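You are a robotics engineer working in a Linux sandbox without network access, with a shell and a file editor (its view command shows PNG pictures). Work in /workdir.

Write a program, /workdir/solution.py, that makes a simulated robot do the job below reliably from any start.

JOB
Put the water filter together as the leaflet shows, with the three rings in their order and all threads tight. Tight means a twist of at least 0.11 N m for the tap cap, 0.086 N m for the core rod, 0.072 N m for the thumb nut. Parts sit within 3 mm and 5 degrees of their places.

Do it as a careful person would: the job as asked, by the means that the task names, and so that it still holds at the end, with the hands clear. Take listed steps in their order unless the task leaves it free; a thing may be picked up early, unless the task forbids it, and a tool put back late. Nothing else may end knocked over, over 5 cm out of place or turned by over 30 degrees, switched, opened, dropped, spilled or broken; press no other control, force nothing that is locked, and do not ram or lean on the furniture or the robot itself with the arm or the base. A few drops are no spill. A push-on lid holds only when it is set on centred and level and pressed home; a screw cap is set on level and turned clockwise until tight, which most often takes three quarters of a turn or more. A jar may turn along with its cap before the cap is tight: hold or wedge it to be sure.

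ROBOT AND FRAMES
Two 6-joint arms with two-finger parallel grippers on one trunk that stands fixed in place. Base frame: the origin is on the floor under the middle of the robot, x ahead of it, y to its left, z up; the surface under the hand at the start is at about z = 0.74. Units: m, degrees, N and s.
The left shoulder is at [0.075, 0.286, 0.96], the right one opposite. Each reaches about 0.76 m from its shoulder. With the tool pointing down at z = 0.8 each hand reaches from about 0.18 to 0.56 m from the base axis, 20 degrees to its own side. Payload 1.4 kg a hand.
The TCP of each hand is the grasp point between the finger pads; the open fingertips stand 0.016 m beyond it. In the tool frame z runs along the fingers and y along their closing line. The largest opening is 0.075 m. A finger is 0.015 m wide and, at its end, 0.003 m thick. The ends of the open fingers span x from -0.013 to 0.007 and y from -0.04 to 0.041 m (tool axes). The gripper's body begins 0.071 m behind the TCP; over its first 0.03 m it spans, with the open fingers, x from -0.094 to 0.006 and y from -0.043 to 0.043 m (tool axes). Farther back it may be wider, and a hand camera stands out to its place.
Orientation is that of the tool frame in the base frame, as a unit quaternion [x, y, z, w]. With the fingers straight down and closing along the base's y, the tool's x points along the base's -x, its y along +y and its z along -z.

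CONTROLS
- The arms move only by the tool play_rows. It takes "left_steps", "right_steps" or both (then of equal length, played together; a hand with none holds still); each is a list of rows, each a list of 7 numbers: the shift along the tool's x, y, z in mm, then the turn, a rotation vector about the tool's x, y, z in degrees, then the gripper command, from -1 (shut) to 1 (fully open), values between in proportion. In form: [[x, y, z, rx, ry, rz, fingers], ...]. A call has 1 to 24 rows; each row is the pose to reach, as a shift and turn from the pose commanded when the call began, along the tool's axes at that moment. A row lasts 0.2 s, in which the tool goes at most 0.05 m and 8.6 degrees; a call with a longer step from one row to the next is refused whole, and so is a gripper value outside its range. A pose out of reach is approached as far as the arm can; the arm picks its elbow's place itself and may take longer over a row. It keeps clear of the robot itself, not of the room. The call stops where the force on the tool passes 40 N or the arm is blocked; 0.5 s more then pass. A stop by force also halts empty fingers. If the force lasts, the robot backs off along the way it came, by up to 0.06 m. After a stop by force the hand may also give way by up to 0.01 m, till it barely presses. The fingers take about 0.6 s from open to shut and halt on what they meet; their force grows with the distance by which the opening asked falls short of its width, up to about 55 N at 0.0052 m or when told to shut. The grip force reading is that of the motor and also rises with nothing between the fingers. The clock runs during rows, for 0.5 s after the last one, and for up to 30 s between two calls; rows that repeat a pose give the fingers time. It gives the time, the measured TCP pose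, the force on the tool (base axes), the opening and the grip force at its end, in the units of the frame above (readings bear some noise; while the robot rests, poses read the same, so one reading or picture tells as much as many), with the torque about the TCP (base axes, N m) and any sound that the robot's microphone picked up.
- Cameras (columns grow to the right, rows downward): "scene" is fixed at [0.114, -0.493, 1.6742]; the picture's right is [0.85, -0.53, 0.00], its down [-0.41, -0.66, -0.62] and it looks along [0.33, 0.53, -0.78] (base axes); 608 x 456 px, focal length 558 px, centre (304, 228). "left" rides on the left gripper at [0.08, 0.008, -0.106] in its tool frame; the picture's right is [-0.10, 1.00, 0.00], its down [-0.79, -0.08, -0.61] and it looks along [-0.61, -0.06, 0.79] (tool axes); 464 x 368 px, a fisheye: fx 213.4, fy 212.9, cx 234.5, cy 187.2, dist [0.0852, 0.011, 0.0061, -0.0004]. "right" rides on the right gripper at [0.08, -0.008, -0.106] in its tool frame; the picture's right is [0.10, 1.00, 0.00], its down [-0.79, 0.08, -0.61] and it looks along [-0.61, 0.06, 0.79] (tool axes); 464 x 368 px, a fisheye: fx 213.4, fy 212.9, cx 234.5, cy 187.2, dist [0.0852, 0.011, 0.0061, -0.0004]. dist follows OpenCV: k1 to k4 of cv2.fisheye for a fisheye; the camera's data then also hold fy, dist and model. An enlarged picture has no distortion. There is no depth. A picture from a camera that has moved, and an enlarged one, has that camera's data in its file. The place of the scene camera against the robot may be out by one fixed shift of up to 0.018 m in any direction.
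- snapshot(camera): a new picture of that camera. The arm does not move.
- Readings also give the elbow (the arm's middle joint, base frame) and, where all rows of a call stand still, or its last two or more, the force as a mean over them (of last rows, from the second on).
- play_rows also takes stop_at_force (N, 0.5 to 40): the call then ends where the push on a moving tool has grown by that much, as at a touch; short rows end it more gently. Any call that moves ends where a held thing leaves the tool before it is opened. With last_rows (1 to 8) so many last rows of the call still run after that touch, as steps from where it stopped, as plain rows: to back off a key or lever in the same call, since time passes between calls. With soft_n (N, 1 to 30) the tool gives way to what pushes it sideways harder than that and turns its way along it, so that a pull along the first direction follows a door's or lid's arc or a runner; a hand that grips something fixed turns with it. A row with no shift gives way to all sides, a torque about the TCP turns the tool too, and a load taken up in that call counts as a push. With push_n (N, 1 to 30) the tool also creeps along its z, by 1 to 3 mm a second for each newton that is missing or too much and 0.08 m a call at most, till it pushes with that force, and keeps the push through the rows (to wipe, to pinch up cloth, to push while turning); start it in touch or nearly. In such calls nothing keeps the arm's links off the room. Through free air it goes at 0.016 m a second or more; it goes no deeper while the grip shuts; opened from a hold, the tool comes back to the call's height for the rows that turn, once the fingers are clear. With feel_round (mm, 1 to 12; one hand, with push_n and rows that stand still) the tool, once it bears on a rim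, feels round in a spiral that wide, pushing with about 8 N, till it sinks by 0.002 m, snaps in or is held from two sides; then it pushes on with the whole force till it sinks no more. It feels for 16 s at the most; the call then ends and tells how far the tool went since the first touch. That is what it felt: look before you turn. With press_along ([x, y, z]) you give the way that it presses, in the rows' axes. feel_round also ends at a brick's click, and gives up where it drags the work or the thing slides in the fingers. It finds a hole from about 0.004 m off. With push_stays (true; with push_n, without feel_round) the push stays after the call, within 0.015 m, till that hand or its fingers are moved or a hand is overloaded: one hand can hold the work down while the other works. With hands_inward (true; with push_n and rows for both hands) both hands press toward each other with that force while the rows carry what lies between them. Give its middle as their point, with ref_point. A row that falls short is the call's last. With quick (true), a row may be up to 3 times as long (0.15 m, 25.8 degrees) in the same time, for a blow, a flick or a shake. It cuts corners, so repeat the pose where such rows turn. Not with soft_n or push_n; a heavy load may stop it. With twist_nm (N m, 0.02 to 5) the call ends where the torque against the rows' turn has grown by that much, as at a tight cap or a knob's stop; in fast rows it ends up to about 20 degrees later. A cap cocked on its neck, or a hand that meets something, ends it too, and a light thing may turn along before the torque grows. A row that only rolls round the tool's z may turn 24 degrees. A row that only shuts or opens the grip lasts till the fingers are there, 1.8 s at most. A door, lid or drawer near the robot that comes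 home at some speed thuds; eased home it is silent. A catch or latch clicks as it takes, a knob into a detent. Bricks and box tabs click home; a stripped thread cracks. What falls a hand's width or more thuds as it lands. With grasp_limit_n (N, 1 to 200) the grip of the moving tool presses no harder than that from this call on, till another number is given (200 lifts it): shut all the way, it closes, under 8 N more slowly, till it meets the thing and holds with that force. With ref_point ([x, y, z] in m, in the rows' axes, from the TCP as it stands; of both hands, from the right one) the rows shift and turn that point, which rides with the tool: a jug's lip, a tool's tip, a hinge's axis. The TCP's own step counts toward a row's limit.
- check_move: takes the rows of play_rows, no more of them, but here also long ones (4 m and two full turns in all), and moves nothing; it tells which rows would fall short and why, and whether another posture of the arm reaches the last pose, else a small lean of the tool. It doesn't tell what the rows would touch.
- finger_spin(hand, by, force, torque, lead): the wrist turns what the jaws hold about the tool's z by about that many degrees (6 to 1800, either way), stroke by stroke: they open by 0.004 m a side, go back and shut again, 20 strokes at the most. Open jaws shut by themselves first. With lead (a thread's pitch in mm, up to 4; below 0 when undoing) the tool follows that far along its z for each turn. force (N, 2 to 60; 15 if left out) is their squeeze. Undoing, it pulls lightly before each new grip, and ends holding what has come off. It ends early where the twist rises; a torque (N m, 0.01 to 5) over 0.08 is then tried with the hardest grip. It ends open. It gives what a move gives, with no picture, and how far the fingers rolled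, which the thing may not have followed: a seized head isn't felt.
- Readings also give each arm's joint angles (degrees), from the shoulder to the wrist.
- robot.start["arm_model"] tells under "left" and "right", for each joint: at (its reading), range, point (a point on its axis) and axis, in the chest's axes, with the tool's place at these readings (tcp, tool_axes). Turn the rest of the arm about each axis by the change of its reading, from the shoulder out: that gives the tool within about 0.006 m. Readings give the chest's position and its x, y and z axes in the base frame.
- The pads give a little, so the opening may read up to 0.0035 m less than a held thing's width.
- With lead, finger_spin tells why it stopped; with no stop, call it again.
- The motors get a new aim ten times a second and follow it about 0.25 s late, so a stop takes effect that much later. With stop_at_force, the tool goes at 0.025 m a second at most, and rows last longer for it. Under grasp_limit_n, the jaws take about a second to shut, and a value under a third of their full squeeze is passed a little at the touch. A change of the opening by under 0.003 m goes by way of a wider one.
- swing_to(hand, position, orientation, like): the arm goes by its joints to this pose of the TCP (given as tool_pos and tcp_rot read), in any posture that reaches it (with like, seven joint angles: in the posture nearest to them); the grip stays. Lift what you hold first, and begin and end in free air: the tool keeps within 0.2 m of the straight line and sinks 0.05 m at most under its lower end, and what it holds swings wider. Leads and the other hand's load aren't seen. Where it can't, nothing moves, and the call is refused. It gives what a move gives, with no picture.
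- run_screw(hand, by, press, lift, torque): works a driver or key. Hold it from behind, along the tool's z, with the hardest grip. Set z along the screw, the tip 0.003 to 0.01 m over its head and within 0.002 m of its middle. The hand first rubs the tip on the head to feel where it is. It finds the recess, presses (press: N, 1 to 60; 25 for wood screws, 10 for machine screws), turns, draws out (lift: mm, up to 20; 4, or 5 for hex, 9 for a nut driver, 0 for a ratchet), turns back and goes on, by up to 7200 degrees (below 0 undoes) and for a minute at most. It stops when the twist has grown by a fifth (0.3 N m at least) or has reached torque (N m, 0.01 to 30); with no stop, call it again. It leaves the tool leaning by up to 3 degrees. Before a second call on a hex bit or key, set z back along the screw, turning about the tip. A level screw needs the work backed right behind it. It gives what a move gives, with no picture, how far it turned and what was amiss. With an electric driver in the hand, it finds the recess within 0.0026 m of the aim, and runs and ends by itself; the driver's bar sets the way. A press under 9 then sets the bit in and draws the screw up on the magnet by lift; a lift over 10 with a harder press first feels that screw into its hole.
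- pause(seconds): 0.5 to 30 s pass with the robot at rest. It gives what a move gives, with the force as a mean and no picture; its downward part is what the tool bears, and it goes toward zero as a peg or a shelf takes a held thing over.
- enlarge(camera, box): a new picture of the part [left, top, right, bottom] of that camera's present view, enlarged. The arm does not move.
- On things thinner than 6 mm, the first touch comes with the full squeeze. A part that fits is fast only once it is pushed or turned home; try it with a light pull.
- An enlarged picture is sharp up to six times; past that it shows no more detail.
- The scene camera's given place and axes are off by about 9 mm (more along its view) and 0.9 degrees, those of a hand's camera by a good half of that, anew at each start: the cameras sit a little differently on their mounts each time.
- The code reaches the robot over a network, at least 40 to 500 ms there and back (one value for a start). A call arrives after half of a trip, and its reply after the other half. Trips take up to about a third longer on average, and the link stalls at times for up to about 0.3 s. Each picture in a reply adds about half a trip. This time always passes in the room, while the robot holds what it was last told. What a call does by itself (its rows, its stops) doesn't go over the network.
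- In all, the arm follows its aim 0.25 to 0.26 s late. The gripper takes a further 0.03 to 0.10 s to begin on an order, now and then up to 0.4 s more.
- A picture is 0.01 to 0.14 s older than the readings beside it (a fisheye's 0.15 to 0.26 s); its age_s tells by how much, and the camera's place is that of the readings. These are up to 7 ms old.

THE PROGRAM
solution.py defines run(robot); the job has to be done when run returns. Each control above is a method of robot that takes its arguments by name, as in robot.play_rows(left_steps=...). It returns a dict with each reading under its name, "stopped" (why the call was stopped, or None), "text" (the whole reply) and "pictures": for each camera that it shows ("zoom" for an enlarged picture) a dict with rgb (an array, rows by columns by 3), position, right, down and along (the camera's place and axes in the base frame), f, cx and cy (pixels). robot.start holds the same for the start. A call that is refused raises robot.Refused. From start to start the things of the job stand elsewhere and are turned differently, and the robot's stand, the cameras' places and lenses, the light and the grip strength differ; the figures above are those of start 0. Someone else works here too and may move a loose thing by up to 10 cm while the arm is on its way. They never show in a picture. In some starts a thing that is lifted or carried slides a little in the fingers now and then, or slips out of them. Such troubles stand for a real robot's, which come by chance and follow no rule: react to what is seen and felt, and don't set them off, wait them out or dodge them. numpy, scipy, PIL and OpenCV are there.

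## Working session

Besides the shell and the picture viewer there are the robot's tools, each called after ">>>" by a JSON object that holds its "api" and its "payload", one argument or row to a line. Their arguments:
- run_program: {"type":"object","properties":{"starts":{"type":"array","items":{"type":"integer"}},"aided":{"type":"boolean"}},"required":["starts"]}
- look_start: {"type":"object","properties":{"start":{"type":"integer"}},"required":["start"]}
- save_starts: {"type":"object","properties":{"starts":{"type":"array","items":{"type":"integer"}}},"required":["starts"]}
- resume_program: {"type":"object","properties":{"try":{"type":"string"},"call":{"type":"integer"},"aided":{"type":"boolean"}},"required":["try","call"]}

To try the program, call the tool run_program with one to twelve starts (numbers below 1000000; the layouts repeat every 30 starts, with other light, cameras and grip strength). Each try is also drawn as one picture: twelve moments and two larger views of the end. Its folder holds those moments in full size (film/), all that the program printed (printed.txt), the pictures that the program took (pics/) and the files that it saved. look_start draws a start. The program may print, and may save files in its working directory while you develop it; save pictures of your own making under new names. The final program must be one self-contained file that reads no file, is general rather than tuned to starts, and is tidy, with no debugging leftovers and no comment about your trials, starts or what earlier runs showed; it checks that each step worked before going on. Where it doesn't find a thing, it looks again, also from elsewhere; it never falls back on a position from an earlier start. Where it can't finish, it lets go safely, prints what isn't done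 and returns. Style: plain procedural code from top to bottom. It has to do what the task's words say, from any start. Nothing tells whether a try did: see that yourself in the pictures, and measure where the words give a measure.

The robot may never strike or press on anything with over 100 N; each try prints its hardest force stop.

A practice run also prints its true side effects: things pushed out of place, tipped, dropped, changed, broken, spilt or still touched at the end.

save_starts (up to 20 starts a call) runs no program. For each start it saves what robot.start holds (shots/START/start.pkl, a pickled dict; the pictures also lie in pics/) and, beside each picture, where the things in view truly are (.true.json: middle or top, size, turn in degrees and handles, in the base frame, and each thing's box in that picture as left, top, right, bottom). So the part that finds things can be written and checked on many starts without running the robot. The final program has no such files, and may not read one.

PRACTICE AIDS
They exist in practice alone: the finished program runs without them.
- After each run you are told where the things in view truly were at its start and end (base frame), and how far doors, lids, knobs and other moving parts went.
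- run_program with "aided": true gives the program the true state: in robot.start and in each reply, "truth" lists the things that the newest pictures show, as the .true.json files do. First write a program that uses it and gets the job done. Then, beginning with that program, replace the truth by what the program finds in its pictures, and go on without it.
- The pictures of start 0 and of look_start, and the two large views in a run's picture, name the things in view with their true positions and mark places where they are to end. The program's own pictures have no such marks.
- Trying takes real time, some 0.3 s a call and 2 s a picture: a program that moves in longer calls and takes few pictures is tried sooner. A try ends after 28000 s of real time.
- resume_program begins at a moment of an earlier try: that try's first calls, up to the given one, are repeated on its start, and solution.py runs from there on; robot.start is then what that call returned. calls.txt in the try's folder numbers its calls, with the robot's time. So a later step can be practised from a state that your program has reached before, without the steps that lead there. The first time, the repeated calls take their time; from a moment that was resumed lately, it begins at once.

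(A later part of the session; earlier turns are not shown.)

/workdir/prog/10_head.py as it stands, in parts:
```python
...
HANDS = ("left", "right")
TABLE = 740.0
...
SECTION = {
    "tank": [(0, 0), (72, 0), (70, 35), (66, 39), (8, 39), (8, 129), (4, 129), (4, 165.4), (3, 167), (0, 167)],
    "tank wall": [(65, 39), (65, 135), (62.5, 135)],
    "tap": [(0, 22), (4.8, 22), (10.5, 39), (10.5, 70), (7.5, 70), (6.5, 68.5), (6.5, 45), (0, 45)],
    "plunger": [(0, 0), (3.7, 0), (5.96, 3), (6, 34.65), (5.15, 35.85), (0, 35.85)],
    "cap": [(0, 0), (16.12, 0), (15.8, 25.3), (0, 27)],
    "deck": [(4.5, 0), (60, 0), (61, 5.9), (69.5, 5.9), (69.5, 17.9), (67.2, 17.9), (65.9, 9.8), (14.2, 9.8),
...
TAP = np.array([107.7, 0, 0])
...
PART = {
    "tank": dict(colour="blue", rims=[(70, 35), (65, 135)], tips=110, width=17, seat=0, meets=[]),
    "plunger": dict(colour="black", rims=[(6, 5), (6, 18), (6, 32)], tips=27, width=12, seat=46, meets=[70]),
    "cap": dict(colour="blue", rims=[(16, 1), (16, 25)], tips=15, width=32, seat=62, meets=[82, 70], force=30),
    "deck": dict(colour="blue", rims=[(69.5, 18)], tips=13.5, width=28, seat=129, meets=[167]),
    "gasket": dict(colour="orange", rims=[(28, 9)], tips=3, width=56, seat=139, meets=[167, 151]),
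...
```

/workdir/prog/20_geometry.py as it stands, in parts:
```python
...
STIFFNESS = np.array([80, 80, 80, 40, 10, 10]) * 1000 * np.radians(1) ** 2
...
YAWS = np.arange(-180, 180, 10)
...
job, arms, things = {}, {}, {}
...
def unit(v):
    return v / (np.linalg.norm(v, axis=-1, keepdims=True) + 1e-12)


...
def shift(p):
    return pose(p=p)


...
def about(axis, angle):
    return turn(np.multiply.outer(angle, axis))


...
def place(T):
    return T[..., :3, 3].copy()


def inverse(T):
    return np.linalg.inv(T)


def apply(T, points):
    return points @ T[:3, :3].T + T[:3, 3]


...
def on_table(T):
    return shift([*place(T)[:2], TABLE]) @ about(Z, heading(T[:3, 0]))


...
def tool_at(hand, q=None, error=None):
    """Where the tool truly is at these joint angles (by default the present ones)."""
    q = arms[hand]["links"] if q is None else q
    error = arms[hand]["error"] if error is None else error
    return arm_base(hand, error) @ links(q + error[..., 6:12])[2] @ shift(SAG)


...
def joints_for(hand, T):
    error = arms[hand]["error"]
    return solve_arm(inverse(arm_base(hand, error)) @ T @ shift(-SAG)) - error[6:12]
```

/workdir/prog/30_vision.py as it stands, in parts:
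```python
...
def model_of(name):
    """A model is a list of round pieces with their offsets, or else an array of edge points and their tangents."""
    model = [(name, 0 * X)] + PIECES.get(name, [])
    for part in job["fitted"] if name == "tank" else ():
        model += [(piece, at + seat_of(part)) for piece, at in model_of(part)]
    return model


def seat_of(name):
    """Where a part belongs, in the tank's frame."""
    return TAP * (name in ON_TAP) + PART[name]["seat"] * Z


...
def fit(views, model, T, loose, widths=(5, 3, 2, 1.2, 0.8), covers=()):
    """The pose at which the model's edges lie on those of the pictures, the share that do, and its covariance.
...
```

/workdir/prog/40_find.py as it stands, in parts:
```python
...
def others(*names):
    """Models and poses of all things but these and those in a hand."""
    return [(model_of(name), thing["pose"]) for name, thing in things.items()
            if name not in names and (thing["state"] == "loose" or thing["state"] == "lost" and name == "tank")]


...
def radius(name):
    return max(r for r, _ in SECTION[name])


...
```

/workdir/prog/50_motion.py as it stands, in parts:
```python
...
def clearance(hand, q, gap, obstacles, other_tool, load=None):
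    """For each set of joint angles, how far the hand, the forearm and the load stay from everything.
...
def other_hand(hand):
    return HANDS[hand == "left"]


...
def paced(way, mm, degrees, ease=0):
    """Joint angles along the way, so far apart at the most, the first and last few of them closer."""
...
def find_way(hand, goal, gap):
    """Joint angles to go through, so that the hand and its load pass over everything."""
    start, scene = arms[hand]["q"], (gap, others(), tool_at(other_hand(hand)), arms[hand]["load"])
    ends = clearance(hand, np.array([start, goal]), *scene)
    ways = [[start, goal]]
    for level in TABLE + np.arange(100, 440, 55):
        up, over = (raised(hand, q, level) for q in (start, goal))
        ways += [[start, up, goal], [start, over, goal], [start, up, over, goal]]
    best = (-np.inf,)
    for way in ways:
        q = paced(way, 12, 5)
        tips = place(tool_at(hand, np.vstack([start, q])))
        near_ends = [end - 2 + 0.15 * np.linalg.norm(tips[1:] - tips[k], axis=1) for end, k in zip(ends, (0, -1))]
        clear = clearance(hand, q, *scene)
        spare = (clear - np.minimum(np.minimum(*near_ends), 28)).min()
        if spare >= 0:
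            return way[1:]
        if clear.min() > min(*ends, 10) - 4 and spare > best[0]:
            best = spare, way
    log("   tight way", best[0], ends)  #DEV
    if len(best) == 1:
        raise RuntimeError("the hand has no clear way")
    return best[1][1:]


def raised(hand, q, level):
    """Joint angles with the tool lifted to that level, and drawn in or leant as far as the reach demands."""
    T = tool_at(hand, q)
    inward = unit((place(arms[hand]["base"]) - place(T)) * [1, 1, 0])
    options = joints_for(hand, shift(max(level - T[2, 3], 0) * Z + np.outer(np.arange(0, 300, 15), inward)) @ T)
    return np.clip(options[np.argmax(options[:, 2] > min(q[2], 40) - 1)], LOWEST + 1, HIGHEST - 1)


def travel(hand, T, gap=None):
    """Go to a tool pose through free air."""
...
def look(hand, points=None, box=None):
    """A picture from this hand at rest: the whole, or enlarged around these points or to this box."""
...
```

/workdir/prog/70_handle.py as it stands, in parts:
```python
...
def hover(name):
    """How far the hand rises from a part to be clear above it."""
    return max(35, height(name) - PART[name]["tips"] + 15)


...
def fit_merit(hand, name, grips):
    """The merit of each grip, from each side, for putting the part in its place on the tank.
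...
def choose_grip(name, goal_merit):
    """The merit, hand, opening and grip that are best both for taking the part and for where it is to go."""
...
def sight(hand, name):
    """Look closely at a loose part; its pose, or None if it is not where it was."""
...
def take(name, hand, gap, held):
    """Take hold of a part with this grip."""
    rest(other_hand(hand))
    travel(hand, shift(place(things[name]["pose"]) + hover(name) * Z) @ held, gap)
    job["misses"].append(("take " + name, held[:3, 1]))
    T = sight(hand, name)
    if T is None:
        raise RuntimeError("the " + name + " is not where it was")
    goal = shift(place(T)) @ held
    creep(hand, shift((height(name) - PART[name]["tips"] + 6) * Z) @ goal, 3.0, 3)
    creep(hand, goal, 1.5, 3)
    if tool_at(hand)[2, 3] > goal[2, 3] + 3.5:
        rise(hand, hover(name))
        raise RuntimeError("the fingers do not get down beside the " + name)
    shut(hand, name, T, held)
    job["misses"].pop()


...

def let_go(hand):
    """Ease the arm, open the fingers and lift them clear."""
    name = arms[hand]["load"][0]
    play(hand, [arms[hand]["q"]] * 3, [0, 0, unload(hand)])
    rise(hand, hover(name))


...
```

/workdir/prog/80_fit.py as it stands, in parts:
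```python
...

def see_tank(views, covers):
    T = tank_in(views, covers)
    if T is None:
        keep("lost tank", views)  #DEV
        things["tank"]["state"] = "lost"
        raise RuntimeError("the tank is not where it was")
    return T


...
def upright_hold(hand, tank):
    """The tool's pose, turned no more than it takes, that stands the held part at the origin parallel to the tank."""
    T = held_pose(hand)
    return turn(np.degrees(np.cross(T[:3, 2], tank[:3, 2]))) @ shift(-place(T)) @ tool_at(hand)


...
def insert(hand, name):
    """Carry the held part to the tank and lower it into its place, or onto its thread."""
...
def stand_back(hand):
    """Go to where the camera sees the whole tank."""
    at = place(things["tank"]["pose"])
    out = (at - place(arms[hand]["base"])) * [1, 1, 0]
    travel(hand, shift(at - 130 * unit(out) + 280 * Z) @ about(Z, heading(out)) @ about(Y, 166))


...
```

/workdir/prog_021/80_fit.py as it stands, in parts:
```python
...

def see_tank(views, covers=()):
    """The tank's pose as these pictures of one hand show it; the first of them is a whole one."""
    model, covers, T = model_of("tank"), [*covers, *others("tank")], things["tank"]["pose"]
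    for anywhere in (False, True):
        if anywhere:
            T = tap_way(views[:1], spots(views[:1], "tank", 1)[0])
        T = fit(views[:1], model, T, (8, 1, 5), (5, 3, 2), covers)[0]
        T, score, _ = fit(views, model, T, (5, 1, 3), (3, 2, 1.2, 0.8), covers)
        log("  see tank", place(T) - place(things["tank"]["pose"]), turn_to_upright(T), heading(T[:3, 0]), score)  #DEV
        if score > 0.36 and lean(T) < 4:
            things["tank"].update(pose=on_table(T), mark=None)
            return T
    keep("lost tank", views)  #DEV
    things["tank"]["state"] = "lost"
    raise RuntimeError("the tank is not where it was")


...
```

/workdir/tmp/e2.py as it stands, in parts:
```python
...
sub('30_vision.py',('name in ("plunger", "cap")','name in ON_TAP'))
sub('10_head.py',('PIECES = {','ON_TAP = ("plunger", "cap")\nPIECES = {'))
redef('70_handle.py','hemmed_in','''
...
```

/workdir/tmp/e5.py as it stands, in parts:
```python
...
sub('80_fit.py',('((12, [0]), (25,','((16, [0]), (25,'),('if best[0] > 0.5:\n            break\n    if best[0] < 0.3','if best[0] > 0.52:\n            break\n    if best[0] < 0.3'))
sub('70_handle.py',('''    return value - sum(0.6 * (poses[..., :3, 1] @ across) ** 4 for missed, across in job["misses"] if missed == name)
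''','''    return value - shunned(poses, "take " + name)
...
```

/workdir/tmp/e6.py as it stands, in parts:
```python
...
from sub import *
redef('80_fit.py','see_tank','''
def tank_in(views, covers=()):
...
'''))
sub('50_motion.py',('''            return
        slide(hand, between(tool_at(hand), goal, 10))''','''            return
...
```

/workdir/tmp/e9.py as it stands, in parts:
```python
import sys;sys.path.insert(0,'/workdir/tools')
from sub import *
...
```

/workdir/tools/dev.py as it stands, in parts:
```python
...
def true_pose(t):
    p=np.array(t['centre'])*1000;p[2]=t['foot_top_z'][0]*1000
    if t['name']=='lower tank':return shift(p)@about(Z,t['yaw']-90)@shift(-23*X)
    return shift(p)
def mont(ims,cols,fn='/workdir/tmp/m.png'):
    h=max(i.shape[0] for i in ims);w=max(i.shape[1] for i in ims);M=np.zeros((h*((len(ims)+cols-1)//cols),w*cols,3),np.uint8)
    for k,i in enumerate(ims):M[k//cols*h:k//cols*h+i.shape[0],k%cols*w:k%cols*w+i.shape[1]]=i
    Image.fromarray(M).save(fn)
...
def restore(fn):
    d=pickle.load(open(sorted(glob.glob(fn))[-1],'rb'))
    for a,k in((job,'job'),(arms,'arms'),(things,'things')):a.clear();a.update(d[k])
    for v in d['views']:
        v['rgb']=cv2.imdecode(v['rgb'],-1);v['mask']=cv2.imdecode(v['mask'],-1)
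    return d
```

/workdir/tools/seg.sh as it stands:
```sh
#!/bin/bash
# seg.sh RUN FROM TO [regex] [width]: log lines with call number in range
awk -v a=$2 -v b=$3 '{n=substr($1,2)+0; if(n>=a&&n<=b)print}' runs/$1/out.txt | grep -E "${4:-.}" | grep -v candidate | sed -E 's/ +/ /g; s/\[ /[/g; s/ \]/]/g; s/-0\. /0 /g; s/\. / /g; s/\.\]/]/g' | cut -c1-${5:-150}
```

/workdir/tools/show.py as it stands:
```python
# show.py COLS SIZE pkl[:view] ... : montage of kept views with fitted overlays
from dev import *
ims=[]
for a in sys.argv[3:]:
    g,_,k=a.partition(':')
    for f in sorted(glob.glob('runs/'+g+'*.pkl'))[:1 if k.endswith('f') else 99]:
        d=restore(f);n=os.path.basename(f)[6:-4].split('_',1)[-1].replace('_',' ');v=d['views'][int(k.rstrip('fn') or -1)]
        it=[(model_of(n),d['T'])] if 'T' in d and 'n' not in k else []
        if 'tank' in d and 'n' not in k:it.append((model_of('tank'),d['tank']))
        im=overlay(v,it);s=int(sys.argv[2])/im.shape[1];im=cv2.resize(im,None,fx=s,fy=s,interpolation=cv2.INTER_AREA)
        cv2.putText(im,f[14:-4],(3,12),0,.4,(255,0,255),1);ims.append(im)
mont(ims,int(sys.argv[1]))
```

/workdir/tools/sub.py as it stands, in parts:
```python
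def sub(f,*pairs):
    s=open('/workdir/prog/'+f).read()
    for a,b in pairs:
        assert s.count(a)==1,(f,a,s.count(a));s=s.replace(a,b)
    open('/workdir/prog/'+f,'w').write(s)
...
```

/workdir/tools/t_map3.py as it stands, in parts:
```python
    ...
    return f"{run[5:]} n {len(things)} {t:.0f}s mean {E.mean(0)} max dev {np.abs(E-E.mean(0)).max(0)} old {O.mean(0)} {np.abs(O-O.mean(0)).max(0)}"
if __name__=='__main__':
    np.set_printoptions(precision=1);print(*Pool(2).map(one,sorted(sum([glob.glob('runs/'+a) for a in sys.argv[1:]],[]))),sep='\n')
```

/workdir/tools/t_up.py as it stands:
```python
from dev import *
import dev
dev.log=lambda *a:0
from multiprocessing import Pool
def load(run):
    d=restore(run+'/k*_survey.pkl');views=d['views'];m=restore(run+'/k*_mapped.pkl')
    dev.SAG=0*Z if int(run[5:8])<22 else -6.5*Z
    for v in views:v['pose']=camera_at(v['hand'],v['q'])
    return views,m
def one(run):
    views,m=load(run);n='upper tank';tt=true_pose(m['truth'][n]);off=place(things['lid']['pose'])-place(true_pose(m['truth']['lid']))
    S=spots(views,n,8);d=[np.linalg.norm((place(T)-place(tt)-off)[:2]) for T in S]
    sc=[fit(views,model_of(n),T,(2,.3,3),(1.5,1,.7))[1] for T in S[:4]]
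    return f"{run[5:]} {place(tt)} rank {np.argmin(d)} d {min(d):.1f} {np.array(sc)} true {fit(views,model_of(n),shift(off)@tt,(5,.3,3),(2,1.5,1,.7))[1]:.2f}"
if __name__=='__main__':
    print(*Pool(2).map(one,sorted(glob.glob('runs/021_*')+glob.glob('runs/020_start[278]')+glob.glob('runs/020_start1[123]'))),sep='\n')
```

View /workdir/tmp/m.png

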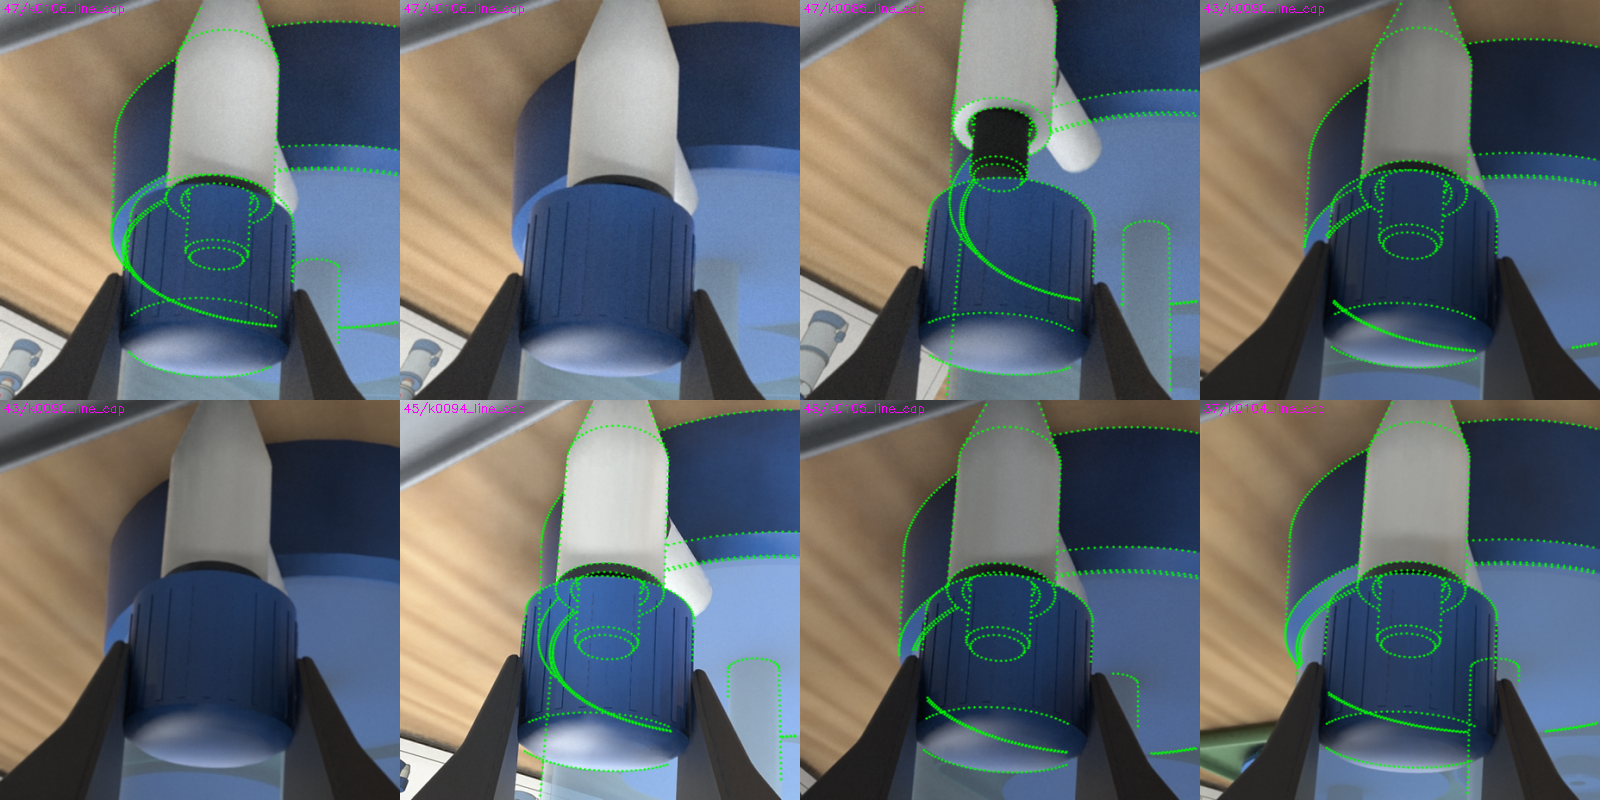

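```bash
cd /workdir && cat > tools/t_sec.py <<'E'
# bias of in-hand fit against truth for candidate sections
from dev import *
import dev
def cases(n,runs='runs/02[12]_*',first=True):
    out=[]
    for r in sorted(glob.glob(runs)):
        for f in sorted(glob.glob(r+f"/k*_line_{n.replace(' ','_')}.pkl"))[:1 if first else 2]:
            d=restore(f);t=d['truth'][n];k=true_pose(d['truth']['tank']);tp=true_pose(t);tp[2,3]+=radius(n)*np.radians(t['tilt'])
            out.append((f,d['views'][1],d['T'],d['tank'],d['tank']@inverse(k)@tp,t['tilt']))
    return out
def test(n,C,sec=None,loose=(3,3,.01),widths=(5,3,2,1.2,.8)):
    if sec:SECTION[n]=sec
    R=[]
    for f,v,T0,tank,Tt,tilt in C:
        T,s,_=fit([v],model_of(n),Tt,loose,widths);fw=unit((place(T)-place(v['pose']))*[1,1,0]);B=np.array([fw,np.cross(Z,fw),Z])
        R.append([*B@(place(T)-place(Tt)),*np.degrees(B@T[:3,2])[:2],s])
    R=np.array(R);return R
if __name__=='__main__':
    C=cases('cap');print([c[-1] for c in C])
    for sec in [None]+[[(0,0),(r0,0),(r1,z1),(r2,z2),(0,z3)] for r0,r1,z1,r2,z2,z3 in [(16.1,15.8,24,14.5,25.8,26.5),(16.1,15.8,23.5,14,26,26.3),(16.1,15.8,24.5,14,26,26),(15.9,15.9,24,14,26,26),(16,16,24,14,26,26),(16,15.7,24.3,13,26,26.5)]]+[[(0,0),(16.1,0),(15.7,z),(0,26.3)] for z in (24.4,24.8)]:
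        R=test('cap',C,sec);print(sec,'\n  ',R.mean(0),R.std(0))
    v=C[-1][1];im=C[-3][1]['rgb'];mont([cv2.resize(np.clip(c[1]['rgb'][180:450,100:380]*1.7,0,255).astype(np.uint8),None,fx=2,fy=2,interpolation=cv2.INTER_CUBIC) for c in (C[-3],C[-8])],2)
E
python tools/t_sec.py; python - <<'E'
import pickle,glob
d=pickle.load(open(glob.glob('/workdir/runs/022_start47/k0106_line_cap.pkl')[0],'rb'))
for n in ('cap','nut','plunger','rod'):print(d['truth'][n])
E
```

```text
[0, 0, 1, 1, 1, 1, 1, 0, 1, 0, 1, 1, 1, 0, 0, 0, 1, 0, 0, 0, 1]
None 
   [ 0.19  0.11  0.46 -1.1  -0.05  0.6 ] [0.9  0.52 0.77 0.96 0.46 0.05]
[(0, 0), (16.1, 0), (15.8, 24), (14.5, 25.8), (0, 26.5)] 
   [-1.49 -0.07  1.14  0.29  0.82  0.43] [1.21 0.52 0.6  1.8  0.77 0.05]
[(0, 0), (16.1, 0), (15.8, 23.5), (14, 26), (0, 26.3)] 
   [-1.35  0.03  1.13  0.01  0.27  0.45] [1.04 0.54 0.7  1.55 0.71 0.06]
[(0, 0), (16.1, 0), (15.8, 24.5), (14, 26), (0, 26)] 
   [-1.69  0.05  1.23  0.48  0.2   0.47] [0.65 0.53 0.67 1.15 0.65 0.05]
[(0, 0), (15.9, 0), (15.9, 24), (14, 26), (0, 26)] 
   [-2.26  0.04  1.4   0.55  0.36  0.46] [0.8  0.55 0.62 1.34 0.84 0.06]
[(0, 0), (16, 0), (16, 24), (14, 26), (0, 26)] 
   [-1.77  0.03  1.22  0.33  0.45  0.46] [0.85 0.53 0.59 1.4  0.8  0.07]
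[(0, 0), (16, 0), (15.7, 24.3), (13, 26), (0, 26.5)] 
   [-1.9   0.1   1.47 -0.3  -0.18  0.45] [1.11 0.55 0.85 1.41 0.79 0.07]
[(0, 0), (16.1, 0), (15.7, 24.4), (0, 26.3)] 
   [-2.12  0.    1.71 -0.49  0.28  0.51] [1.   0.52 0.69 1.77 0.58 0.07]
[(0, 0), (16.1, 0), (15.7, 24.8), (0, 26.3)] 
   [-1.22  0.07  1.28 -0.97  0.09  0.57] [0.9  0.51 0.68 1.31 0.52 0.05]
{'name': 'tap cap', 'centre': [0.424, -0.185, 0.828], 'size': [0.032, 0.032, 0.027], 'yaw': -177.0, 'tilt': 1, 'foot_top_z': [0.814, 0.842]}
{'name': 'thumb nut', 'centre': [0.463, -0.482, 0.75], 'size': [0.03, 0.03, 0.02], 'yaw': 169.0, 'tilt': 0, 'foot_top_z': [0.74, 0.76]}
{'name': 'tap plunger', 'centre': [0.422, -0.185, 0.804], 'size': [0.012, 0.012, 0.036], 'yaw': 67.0, 'tilt': 0, 'foot_top_z': [0.786, 0.822]}
{'name': 'core rod', 'centre': [0.535, -0.383, 0.787], 'size': [0.016, 0.016, 0.086], 'yaw': 90.0, 'tilt': 0, 'foot_top_z': [0.744, 0.83]}
```

View /workdir/tmp/m.png

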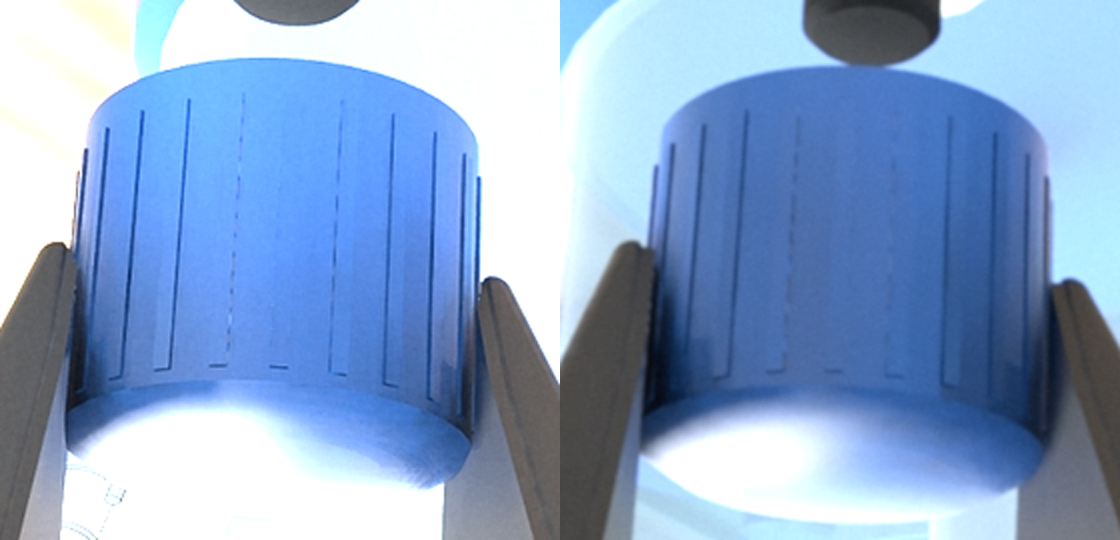

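```bash
cd /workdir && cat > tmp/t.py <<'E'
import sys;sys.path.insert(0,'tools')
from t_sec import *
C=cases('cap')
for r0,r1,z in [(16,16,25),(16,16,25.4),(16,16,25.8),(16.1,16,25.4),(16.1,16.1,25.4),(16.15,16.15,25.2),(16.2,16.1,25.4),(16.1,15.9,25.5)]:
    R=test('cap',C,[(0,0),(r0,0),(r1,z),(0,27)]);R2=test('cap',C,loose=(2,.7,.01),widths=(3,2,1.2,.8));print(r0,r1,z,R.mean(0),R.std(0)[:5],'|',R2.mean(0),R2.std(0)[:5])
for n in ['plunger','rod','nut','plate','red ring','sleeve','gasket','deck','lid']:
    C=[c for c in cases(n) if c[-1]<3];R=test(n,C);print(n,len(C),R.mean(0),R.std(0))
E
python tmp/t.py
```

```text
16 16 25 [-1.1   0.11  1.03 -0.58  0.03  0.6 ] [0.89 0.5  0.82 1.27 0.58] | [-0.88  0.1   0.77 -0.02  0.03  0.57] [0.84 0.48 0.53 0.6  0.39]
16 16 25.4 [ 0.04  0.13  0.37 -0.76 -0.06  0.6 ] [0.91 0.52 0.78 0.95 0.46] | [ 0.17  0.11  0.26 -0.59 -0.03  0.58] [0.88 0.52 0.49 0.81 0.42]
16 16 25.8 [ 1.09  0.09 -0.23 -1.    0.06  0.56] [1.02 0.54 0.68 1.1  0.62] | [ 0.98  0.1  -0.12 -1.15 -0.04  0.57] [0.98 0.53 0.54 0.85 0.47]
16.1 16 25.4 [ 0.37  0.12  0.28 -0.84 -0.06  0.61] [0.91 0.51 0.77 0.94 0.44] | [ 0.5   0.11  0.16 -0.66 -0.03  0.58] [0.87 0.52 0.48 0.81 0.42]
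16.1 16.1 25.4 [ 0.25  0.12  0.33 -0.77 -0.05  0.62] [0.95 0.51 0.83 0.95 0.44] | [ 0.38  0.1   0.22 -0.6  -0.01  0.59] [0.89 0.53 0.56 0.8  0.41]
16.15 16.15 25.2 [-0.12  0.12  0.56 -0.58 -0.01  0.6 ] [0.88 0.5  0.81 1.14 0.47] | [-0.03  0.11  0.42 -0.23 -0.    0.57] [0.85 0.5  0.5  0.78 0.37]
16.2 16.1 25.4 [ 0.59  0.11  0.22 -0.84 -0.03  0.62] [0.93 0.51 0.83 0.96 0.45] | [ 0.68  0.12  0.14 -0.68 -0.03  0.59] [0.86 0.52 0.55 0.8  0.4 ]
16.1 15.9 25.5 [ 0.69  0.13  0.13 -1.12 -0.09  0.6 ] [0.92 0.53 0.81 0.96 0.47] | [ 0.72  0.12  0.1  -1.02 -0.08  0.58] [0.93 0.52 0.61 0.81 0.41]
plunger 23 [-0.15  0.43  0.11  1.09 -0.52  0.7 ] [0.83 0.56 0.5  0.85 1.13 0.16]
rod 17 [-0.37 -0.05  0.1   0.86  0.19  0.66] [0.69 0.93 0.63 0.69 0.69 0.12]
nut 15 [ 0.48  0.22  0.14 -1.04  0.22  0.66] [1.15 0.91 0.87 0.78 1.35 0.12]
plate 15 [0.26 0.76 0.76 0.14 0.03 0.88] [0.77 1.12 0.58 0.45 0.28 0.11]
red ring 17 [ 0.49  0.1   0.43  0.23 -0.18  0.68] [1.07 0.49 0.75 0.39 0.32 0.05]
sleeve 16 [-0.68  0.4   0.14  0.79 -0.1   0.82] [0.63 0.93 0.76 0.62 0.23 0.03]
gasket 17 [ 0.1  -0.23  0.13  0.03  0.01  0.93] [0.4  0.59 0.42 0.58 0.34 0.02]
deck 18 [-0.05 -0.05  0.38  0.98  0.18  0.76] [0.39 0.37 0.63 0.47 0.28 0.04]
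lid 15 [-0.59 -0.1   0.48  0.6   0.12  0.65] [0.99 0.93 0.65 0.82 0.19 0.07]
```

```bash
cd /workdir && cat > tmp/t.py <<'E'
import sys;sys.path.insert(0,'tools')
from dev import *
import re
for f in sorted(glob.glob('runs/022_*/k*_stuck_*.pkl')):
    d=restore(f);hand=d['views'][0]['hand'];n=arms[hand]['load'][0]
    tips = place(tool_at(hand, arms[hand]["links"] + np.eye(7, 6)) @ arms[hand]['load'][1]);J = tips[:6] - tips[6];g=(J[:, 2] / STIFFNESS) @ J
    l=[l for l in open(os.path.dirname(f)+'/out.txt') if l[0]=='[' and int(l[1:].split()[0])<=d['n'] and (' lower ' in l or ' above ' in l)][-2:]
    v=[np.array(re.findall(r'\[([^\]]*)\]',x)[1].split(),float) for x in l]
    print(f[14:-4],(things['tank']['pose'][:3,:3].T@g/g[2])[:2],(v[1]-v[0])[:2])
E
python tmp/t.py; bash tools/seg.sh 022_start41 30 66 "site|tank|lifted|down|over" 170;  bash tools/seg.sh 022_start32 575 590 . 140 | head -9;  bash tools/seg.sh 022_start42 458 461 "grip|tight" 140 | head -4; bash tools/seg.sh 022_start45 230 236 "grip|tight" 140 | head -4
```

```text
30/k0120_stuck_plunger [-0.69  0.67] [-2.   2.5]
30/k0130_stuck_plunger [-0.7   0.68] [0.1 0.5]
30/k0138_stuck_plunger [-0.69  0.67] [-0.4  0.4]
30/k0313_stuck_gasket [-0.43  0.25] [ 0.8 -0.4]
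30/k0322_stuck_gasket [-0.44  0.26] [-0.7  0.2]
30/k0333_stuck_gasket [-0.43  0.25] [0.5 0.6]
32/k0115_stuck_cap [-0.6   0.35] [-2.2  0.1]
32/k0509_stuck_yellow_ring [0.07 0.41] [0.2 0.3]
34/k0229_stuck_deck [-0.46  0.33] [0.5 0. ]
34/k0491_stuck_plate [0.23 0.21] [0.5 1. ]
34/k0501_stuck_plate [0.22 0.22] [-0.7  0.4]
34/k0509_stuck_plate [0.22 0.21] [0.3 0.5]
34/k0516_stuck_plate [0.22 0.22] [1.1 2.5]
34/k0547_stuck_nut [-0.14  0.32] [0.  0.4]
36/k0090_stuck_plunger [0.36 0.5 ] [1.  1.4]
36/k0107_stuck_plunger [0.39 0.51] [-0.7 -1.6]
36/k0129_stuck_plunger [0.23 0.51] [ 0.1 -1.1]
37/k0494_stuck_plate [0.11 0.23] [0.8 1.6]
37/k0504_stuck_plate [0.12 0.24] [0.9 0.1]
42/k0075_stuck_plunger [-0.66  0.67] [-2.1  1.4]
42/k0120_stuck_cap [-0.75  0.57] [-1.1  1.1]
44/k0102_stuck_plunger [-0.59  0.77] [ 0.4 -0.2]
44/k0110_stuck_plunger [-0.59  0.76] [0.3 0.4]
44/k0117_stuck_plunger [-0.58  0.75] [-0.4 -0.1]
47/k0470_stuck_red_ring [-0.26  0.28] [-1.6  0.2]
47/k0566_stuck_plate [0.13 0.24] [ 0.7 -0.1]
47/k0575_stuck_plate [0.14 0.25] [-0.3 -0.4]
48/k0260_stuck_gasket [-0.44  0.46] [-1.3  1.4]
[39 36] site [390 30 740] ['black ring']
[45 76] shut black ring 42.8 19.7 T [115.5 140.4 4] rel 113 tilt 0 tank [440 29] -89/0
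[52 87] tank grip 3.94 left 34 21 -80
[52 87] tank grip 3.95 right 34 28 0
[55 93] sight tank [-0.1 1.1 1.8] [0.2 -0.4] 0.58 0.76
[58 99] shut tank 15.8 21.5 T [0 0 0] rel 0 tilt 0 tank [440 29] -89/0
[59 101] lifted [-1.6 -2 19.6] T [0 0 0] rel 0 tilt 0 tank [434 26] -88/0
[60 104] over [5.2 7 19.8] T [0 0 0] rel 0 tilt 0 tank [375 29] -21/0
[61 107] down [4.7 6.5 19] T [0 0 0] rel 0 tilt 0 tank [375 29] -21/0
[64 110] sight tank [-2.8 -8.4 -17.3] [-0.5 0.1] 0.32 0.78
[65 110] TROUBLE the tank is not where it was set down
[65 110] site [390 30 740] []
[65 110] tank grip 3.66 left 34 28 30
[575 755] still moving [0.7 0.3 1.6]
[577 755] see tank [-1 0.8 1.9] [0.1 -0.2] -107.22 0.61
[577 755] sits sleeve [-1.3 0.4 -1.1] [0.4 -0.4] 0.81 0.97 T [-0.4 0.4 148] rel 25 tilt 0 tank [443 78] -19/0
[577 755] DONE sleeve T [-0.4 0.4 148] rel 25 tilt 0 tank [443 78] -19/0
[577 755] grip plate 4.38 left 75 pitch, yaw, side, ahead 21 10 1 2.0
[580 762] sight plate [-15.1 -9.1 4.6] [0 0.2] 0.07 0.0
[581 762] TROUBLE the plate is not where it was
[581 762] grip plate 3.65 left 75 pitch, yaw, side, ahead 35 20 1 1.84
[583 764] sight plate [-2.6 1.7 0.9] [0 -0.1] 0.9 0.96
[460 583] tight way -inf [9.7 16.7]
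[460 583] tight way -inf [9.7 16.7]
[460 583] tight way -inf [9.7 16.7]
[460 583] tight way -inf [9.7 16.7]
[234 371] grip gasket 4.19 left 67 pitch, yaw, side, ahead 21 -90 1 1.98
[234 371] tight way -inf [30.4 10.3]
[234 371] grip gasket 4.19 left 67 pitch, yaw, side, ahead 21 -90 1 1.98
[234 371] tight way -inf [30.4 10.3]
```

```bash
cd /workdir && grep -h -B1 " lifted" runs/02[012]_*/out.txt | grep -v "^--" | sed -E 's/ T .*//; s/ +/ /g; s/^\[[0-9 ]+\] //' | paste - - - - - - ; bash tools/seg.sh 022_start32 583 587 "shut|tight" 140 | head -3;  bash tools/seg.sh 022_start42 450 460 "shut|grip" 140 | head -3; cat > tools/t_way.py <<'E'
from dev import *
import dev
dev.log=lambda *a:0
def goal_of():
    for hand in HANDS:
        if arms[hand]['load']:
            name=arms[hand]['load'][0];tank = things["tank"]["pose"];held = upright_hold(hand, tank);value = fit_merit(hand, name, held[None])[0]
            above = shift(apply(tank, seat_of(name) * [1, 1, 0] + (PART[name]["meets"][0] + 16) * Z)) @ about(Z, YAWS) @ held
            return hand,above[value.argmax()],arms[hand]['gap']
    name=list(PART)[1+len(job['fitted'])];v,hand,gap,held=choose_grip(name,fit_merit)
    return hand,shift(place(things[name]["pose"]) + hover(name) * Z) @ held,gap
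if __name__=='__main__':
  np.set_printoptions(precision=0)
  for r in (32,42,45):
    restore(f'runs/022_start{r}/k*_trouble.pkl');hand,T,gap=goal_of();goal=joints_for(hand,T);start=arms[hand]['q'];print(r,hand,start,goal,place(tool_at(hand)),place(T))
    for lv in (0,155,265,375):
        way=[start,raised(hand,start,TABLE+lv),raised(hand,goal,TABLE+lv),goal] if lv else [start,goal];q=paced(way,12,5)
        c=clearance(hand,q,gap,others(),tool_at(other_hand(hand)),arms[hand]['load']);b=clearance(hand,q,gap,[],tool_at(other_hand(hand)),arms[hand]['load']);print('  ',lv,c.min().round(),b.min().round(),c.argmin(),len(c),place(tool_at(hand,q[c.argmin()])))
E
python tools/t_way.py
```

```text
shut tank 15.7 22.4	lifted [-2.8 -2.1 12.1]	shut tank 15.6 22.7	lifted [-2. -1.5 9.8]	shut tank 15.6 21.7	lifted [-4.3 -3.7 5.5]
shut tank 15.7 23.2	lifted [-5.3 -4. 6.9]	shut tank 15.6 20.5	lifted [-0.1 0.2 8.9]	shut tank 15.8 20.5	lifted [-6.2 -4.9 3.6]
shut tank 15.8 21.4	lifted [-3.7 -2.7 13.1]	shut tank 15.9 20.6	lifted [-3.5 -2.4 4.8]	shut tank 15.5 22.0	lifted [-2.8 2.7 9.7]
shut tank 15.6 24.9	lifted [-6.5 -3.3 5.1]	shut tank 15.8 23.5	lifted [-6.3 -3.7 7.8]	shut tank 15.8 22.5	lifted [-4.5 -2.7 9.9]
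shut tank 15.7 22.0	lifted [-4.1 -3.8 7.9]	shut tank 15.6 22.2	lifted [-2.2 -1.4 9.7]	shut tank 16.0 25.2	lifted [-2.4 -1.4 8.2]
shut tank 15.7 20.5	lifted [-4.3 -3. 8.7]	shut tank 15.7 24.6	lifted [-2. -1.1 10.1]	shut tank 15.7 22.7	lifted [-5.9 -4.5 5.3]
shut tank 15.7 19.8	lifted [-5.3 -4.9 7.2]	shut tank 15.6 22.6	lifted [-4.8 -3.7 10. ]	shut tank 15.9 21.4	lifted [-4.6 -3. 6.8]
shut tank 15.5 21.8	lifted [-2.8 2.7 10.1]	shut tank 15.6 24.6	lifted [-6.5 -4.4 4.3]	shut tank 15.5 23.9	lifted [-1.9 -0.6 11.4]
shut tank 15.6 22.3	lifted [-2.4 -1.8 12.3]	shut tank 15.6 19.9	lifted [-3. 1.4 10.2]	shut tank 15.6 21.0	lifted [-4. -2.7 7. ]
shut tank 15.5 24.7	lifted [-5.4 -3.5 7. ]	shut tank 15.7 22.6	lifted [-5. -3.1 9.6]	shut tank 15.8 21.5	lifted [-1.6 -2. 19.6]
shut tank 15.8 20.3	lifted [-0.4 0.5 9.6]	## play_rows ['head pan, tilt: [3.4, 60.8]']	lifted [-4.8 -4. 5.9]	shut tank 15.7 20.7	lifted [-1.6 -1.7 7.7]
shut tank 15.5 21.1	lifted [-2.3 -2. 11.4]	shut tank 15.8 22.7	lifted [-4.2 -2.3 7.6]	shut tank 15.6 22.9	lifted [-0.4 -0.1 14.2]
shut tank 15.5 24.0	lifted [-0.9 -0.4 7.4]				
[586 770] shut plate 54.7 24.9 T [-301.4 -102.2 4] rel 93 tilt 0 tank [443 78] -19/0
[587 771] tight way -inf [7.6 15.1]
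[587 771] tight way -inf [7.6 15.1]
[452 569] grip yellow ring 3.64 left 63 pitch, yaw, side, ahead 46 -60 1 1.49
[459 582] shut yellow ring 43.3 22.4 T [-16.4 -107.9 0] rel 103 tilt 0 tank [376 13] -15/0
32 left [ 14.  25. 128.  -8.   2.  -5.] [-29.  15.  85.  46.  -3.   1.] [445. 393. 785.] [ 443.   82. 1011.]
   0 -2.0 40.0 30 34 [461. 105. 990.]
   155 2.0 40.0 4 38 [450. 395. 844.]
   265 -1.0 40.0 1 46 [454. 395. 807.]
   375 -4.0 40.0 3 65 [471. 399. 825.]
42 left [-44.  14. 157. -36. -11.  11.] [-43.   2. 105.  27.   3.  -2.] [277.  64. 787.] [ 375.   18. 1011.]
   0 -9.0 16.0 5 23 [322.  35. 830.]
   155 -1.0 12.0 19 23 [355.  25. 983.]
   265 -7.0 15.0 3 29 [294.  49. 828.]
   375 -9.0 16.0 2 49 [296.  47. 812.]
45 left [-50.  43.  55.  61.  -1.   1.] [-63.  35. 103.  23. -10.  26.] [377. -78. 936.] [242. -73. 794.]
   0 -13.0 11.0 13 17 [268. -83. 815.]
   155 4.0 11.0 8 21 [278. -81. 907.]
   265 4.0 11.0 31 35 [247. -82. 827.]
   375 2.0 11.0 50 55 [251. -90. 837.]
```

```bash
cd /workdir && cat > tmp/e10.py <<'E'
import sys;sys.path.insert(0,'/workdir/tools')
from sub import *
sub('50_motion.py',('''    ways = [[start, goal]]
    for level in TABLE + np.arange(100, 440, 55):
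        up, over = (raised(hand, q, level) for q in (start, goal))
        ways += [[start, up, goal], [start, over, goal], [start, up, over, goal]]
''','''    ways, up, down = [[start, goal]], [start], [goal]
    for level in TABLE + np.arange(100, 440, 55):
        up, down = up + [raised(hand, start, level)], [raised(hand, goal, level)] + down
        ways += [up + [goal], [start] + down, up + down]
'''),('min(*ends, 10) - 4 and','min(*ends, 7) - 4 and'))
sub('70_handle.py',('''    travel(hand, shift(place(things[name]["pose"]) + hover(name) * Z) @ held, gap)
    job["misses"].append(("take " + name, held[:3, 1]))
''','''    job["misses"].append(("take " + name, held[:3, 1]))
    travel(hand, shift(place(things[name]["pose"]) + hover(name) * Z) @ held, gap)
'''),('''    let_go(hand)
    if sight(hand, "tank") is None:
        raise RuntimeError("the tank is not where it was set down")
''','''    let_go(hand)
    things["tank"]["pose"] = on_table(things["tank"]["pose"])
    stand_back(hand)
    see_tank([look(hand)])
'''))
sub('10_head.py',('tips=110, width=17, seat=0, meets=[])','tips=110, width=17, seat=0, meets=[], force=40)'),
 ('(16.12, 0), (15.8, 25.3)','(16.15, 0), (16.15, 25.2)'))
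sub('80_fit.py',('def see_tank(views, covers):','def see_tank(views, covers=()):'))
E
python tmp/e10.py; cat > tmp/t.py <<'E'
import sys;sys.path.insert(0,'tools')
from t_way import *
dev.log=print
for r in (32,42,45):
    restore(f'runs/022_start{r}/k*_trouble.pkl');hand,T,gap=goal_of();w=find_way(hand,joints_for(hand,T),gap);q=paced([arms[hand]['q']]+w,12,5)
    print(r,len(w),clearance(hand,q,gap,others(),tool_at(other_hand(hand)),arms[hand]['load']).min())
dev.log=lambda *a:0
def tap(views,T,covers):return fit(views,[('tap',TAP)],T,(1.5,.01,.01),(1.5,1),[*covers,(model_of('tank')[:1]+model_of('tank')[3:],T)])[1]
G=[];B=[]
for f in sorted(glob.glob('runs/022_*/k*_line_[cp][al][pu]*.pkl')+glob.glob('runs/022_*/k*_done_plunger.pkl'))[::2]:
    d=restore(f);n=f[:-4].split('_')[-1];c=[(model_of(n),d['T'])]
    (B if 'start41' in f else G).append(tap(d['views'],d['tank'],c));B+=[tap(d['views'],d['tank']@about(Z,a),c) for a in (-12,12)]
print(np.percentile(G,[0,5,25,50]),np.percentile(B,[50,75,95,100]))
G=[];B=[]
from t_up import load
for r in sorted(glob.glob('runs/022_*')):
    views,m=load(r);T=things['tank']['pose'];G.append(tap(views,T,[]));B+=[tap(views,T@about(Z,a),[]) for a in range(20,360,40)]
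print(np.percentile(G,[0,5,25,50]),np.percentile(B,[50,75,95,100]))
E
python tmp/t.py; bash tools/seg.sh 022_start41 90 99 "see tank"
```

```text
   tight way -13.425128490325108 [ 7.59 15.05]
32 11 6.1538434766605405
   tight way -8.922151302901021 [ 9.73 16.66]
42 5 10.486132653441471
  grip gasket 4.190373996660751 left 67 pitch, yaw, side, ahead 21 -90 1 1.982149640880002
   tight way -4.7882723495995645 [30.41 10.33]
45 11 7.518119252976911
[0.41 0.54 0.67 0.72] [0.12 0.15 0.2  0.21]
[0.62 0.63 0.66 0.66] [0.17 0.19 0.22 0.25]
[91 157] see tank [-2 1.4 1.1] [0.2 -0.1] -99.87 0.5
[91 157] see tank [-2 1.4 1.2] [0.2 -0.1] -88.7 0.53
[94 160] see tank [0.6 -0.3 0.7] [0 -0.1] -88.56 0.52
[94 160] see tank [0.6 -0.3 0.8] [0 -0.1] -81.2 0.53
[94 160] see tank [0.6 -0.3 0.7] [0 -0.1] -88.59 0.52
```

```bash
cd /workdir && cat > tools/bias.py <<'E'
from dev import *
import re,collections
D=collections.defaultdict(list)
def vec(l,k):return np.array(re.findall(r'\[([^\]]*)\]',l)[k].split(),float)
for r in sorted(sum([glob.glob('runs/'+a) for a in sys.argv[1:]],[])):
    L=[l for l in open(r+'/out.txt') if l[0]=='[' and '##' not in l];P={int(os.path.basename(f)[1:5]):f for f in glob.glob(r+'/k*_line_*.pkl')}
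    for i,l in enumerate(L):
        if ' above ' in l and ' T ' in l and ' lower ' in L[i+1]:
            n=int(l[1:].split()[0]);f=P[max(k for k in P if k<=n)];d=pickle.load(open(f,'rb'));name=os.path.basename(f)[11:-4]
            if np.abs(vec(l,2)[:2]).max()>20:continue
            fw=unit(d['tank'][:3,:3].T@(place(d['T'])-place(d['views'][0]['pose']))*[1,1,0]);B=np.array([fw,np.cross(Z,fw),Z]);lv=float(L[i+1].split('lower')[1].split()[0])
            D[name].append([*B@(vec(l,2)-vec(l,1)),*(B@vec(l,1))[:2],*(B@(vec(L[i+1],1)-vec(l,1)))[:2],vec(L[i+1],1)[2]<lv+3.5,'(0, 0)' in l])
np.set_printoptions(precision=1)
print('true-believed mean/std | believed above (first tries) | drift in lower | success')
for n,A in D.items():
    A=np.array(A);k=A[:,8]>0;print(n,len(A),A[:,:3].mean(0),A[:,:3].std(0),'|',A[k,3:5].mean(0),A[k,3:5].std(0),'|',A[:,5:7].mean(0),A[:,5:7].std(0),'|',round(A[:,7].mean(),2))
E
python tools/bias.py '021_*' '022_*'; bash tools/seg.sh 022_start34 485 525 "above|lower" 110 | sed 's/rel.*tilt/tilt/; s/tank.*//' | paste - -;  bash tools/seg.sh 022_start36 76 104 "line up|seen|shut" 110 | sed 's/rel.*tilt/tilt/; s/tank.*//'; python tools/show.py 4 330 '022_start36/k00[89]?_line_plunger'
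```

```text
true-believed mean/std | believed above (first tries) | drift in lower | success
plunger 41 [ 0.3 -0.1  0.7] [1.7 0.6 2.5] | [0.2 0.1] [1.  0.7] | [ 0.2 -0.1] [1.7 0.7] | 0.63
cap 31 [ 0.4  0.  -0.8] [1.3 0.8 1.3] | [-0.1 -0.1] [0.4 0.6] | [ 0.3 -0.4] [1.  0.8] | 0.87
deck 20 [ 0.1 -0.1 -0.3] [0.3 0.4 0.4] | [-0.  -0.1] [0.5 0.3] | [-0.3  0.2] [0.8 0.4] | 0.95
gasket 23 [ 0.2  0.2 -0.3] [0.6 0.7 0.9] | [0.3 0.1] [0.7 0.4] | [-0.4 -0.1] [1.5 0.4] | 0.74
rod 18 [-0.5  0.3  0.4] [0.9 1.3 0.8] | [-0.3 -0.1] [0.5 0.5] | [0.6 0.2] [0.9 0.6] | 0.94
red_ring 18 [-0.3  0.   0.2] [1.3 0.6 0.7] | [-0.  0.] [0.6 0.3] | [ 0.2 -0. ] [0.8 0.3] | 0.94
yellow_ring 18 [-0.4  0.1  0.2] [1.3 0.5 0.8] | [0. 0.] [0.4 0.4] | [0.2 0. ] [0.8 0.6] | 0.89
black_ring 18 [-1.1 -0.2  0.5] [1.2 0.6 0.9] | [ 0.1 -0.2] [0.4 0.4] | [ 0.3 -0. ] [0.8 0.3] | 0.89
sleeve 16 [ 0.  -0.2  0.7] [0.8 0.7 0.7] | [-0.1  0.1] [0.4 0.4] | [-0.  -0.1] [0.8 0.4] | 1.0
plate 24 [ 0.3 -1.2 -0.9] [0.7 1.  0.6] | [-0.   0.2] [0.4 0.4] | [-0.1  0.4] [1.2 0.5] | 0.62
nut 17 [-0.5 -0.   0. ] [0.9 0.6 0.9] | [-0.1  0.1] [0.6 0.5] | [ 0.6 -0.1] [0.9 0.5] | 0.88
upper_tank 16 [ 0.1  0.1 -0.3] [1.4 0.7 0.7] | [-0.8  0. ] [0.9 0.6] | [0.1 0.1] [1.1 0.7] | 0.94
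lid 15 [ 0.4  0.1 -0.8] [1.1 0.9 0.9] | [ 0.  -0.2] [0.5 0.8] | [0.  0.2] [0.9 0.5] | 1.0
[489 699] above (0, 0) [-0.7 0.2 240] T [0.5 -0.9 239] tilt 1 	[490 702] lower 230 [-0.2 1.2 236.2] T [1.2 0.4 235] tilt 1 
[498 709] above (0, 0) [0.1 0 238.9] T [1.4 -0.6 237] tilt 1 	[499 710] lower 230 [-0.6 0.4 233.6] T [0.2 0.1 233] tilt 1 
[507 716] above (1.3, 0) [0.6 0 239.6] T [2.1 0.6 239] tilt 1 	[508 718] lower 230 [0.9 0.5 237.2] T [2.8 1.8 236] tilt 1 
[514 722] above (-1.3, 0) [-1.1 -1 238.5] T [0.7 -1.8 238] tilt 1 	[515 724] lower 230 [0 1.5 234.4] T [0.2 0.1 234] tilt 1 
[520 728] above (0, 1.3) [-0.7 0.7 241.1] T [1.2 0.4 240] tilt 0 	[521 730] lower 230 [-0.7 0.9 230.5] T [-1 0.8 229] tilt 1 
[522 731] lower 213.0 [-0.9 1.1 214.2] T [0.2 0.1 213] tilt 1 	
[78 121] shut plunger 11.1 22.4 T [80.3 -66.4 0] tilt 1 
[82 125] line up plunger in hand [0.1 -1 -0.2] [0.2 2] 0.67
[82 125] seen [2.5 -5 75.3] T [2.3 -4 75] tilt 1 
[85 126] line up plunger in hand [-4.6 2 -4.2] [5.1 13] 0.43
[85 126] seen [-1.6 -5.6 68.9] T [-1.3 -0.5 73] tilt 1 
[94 133] line up plunger in hand [6.4 -2.9 3.1] [-2.5 -6.6] 0.53
[94 133] seen [1.3 8.5 79.6] T [-0.5 0.6 80] tilt 15 
```

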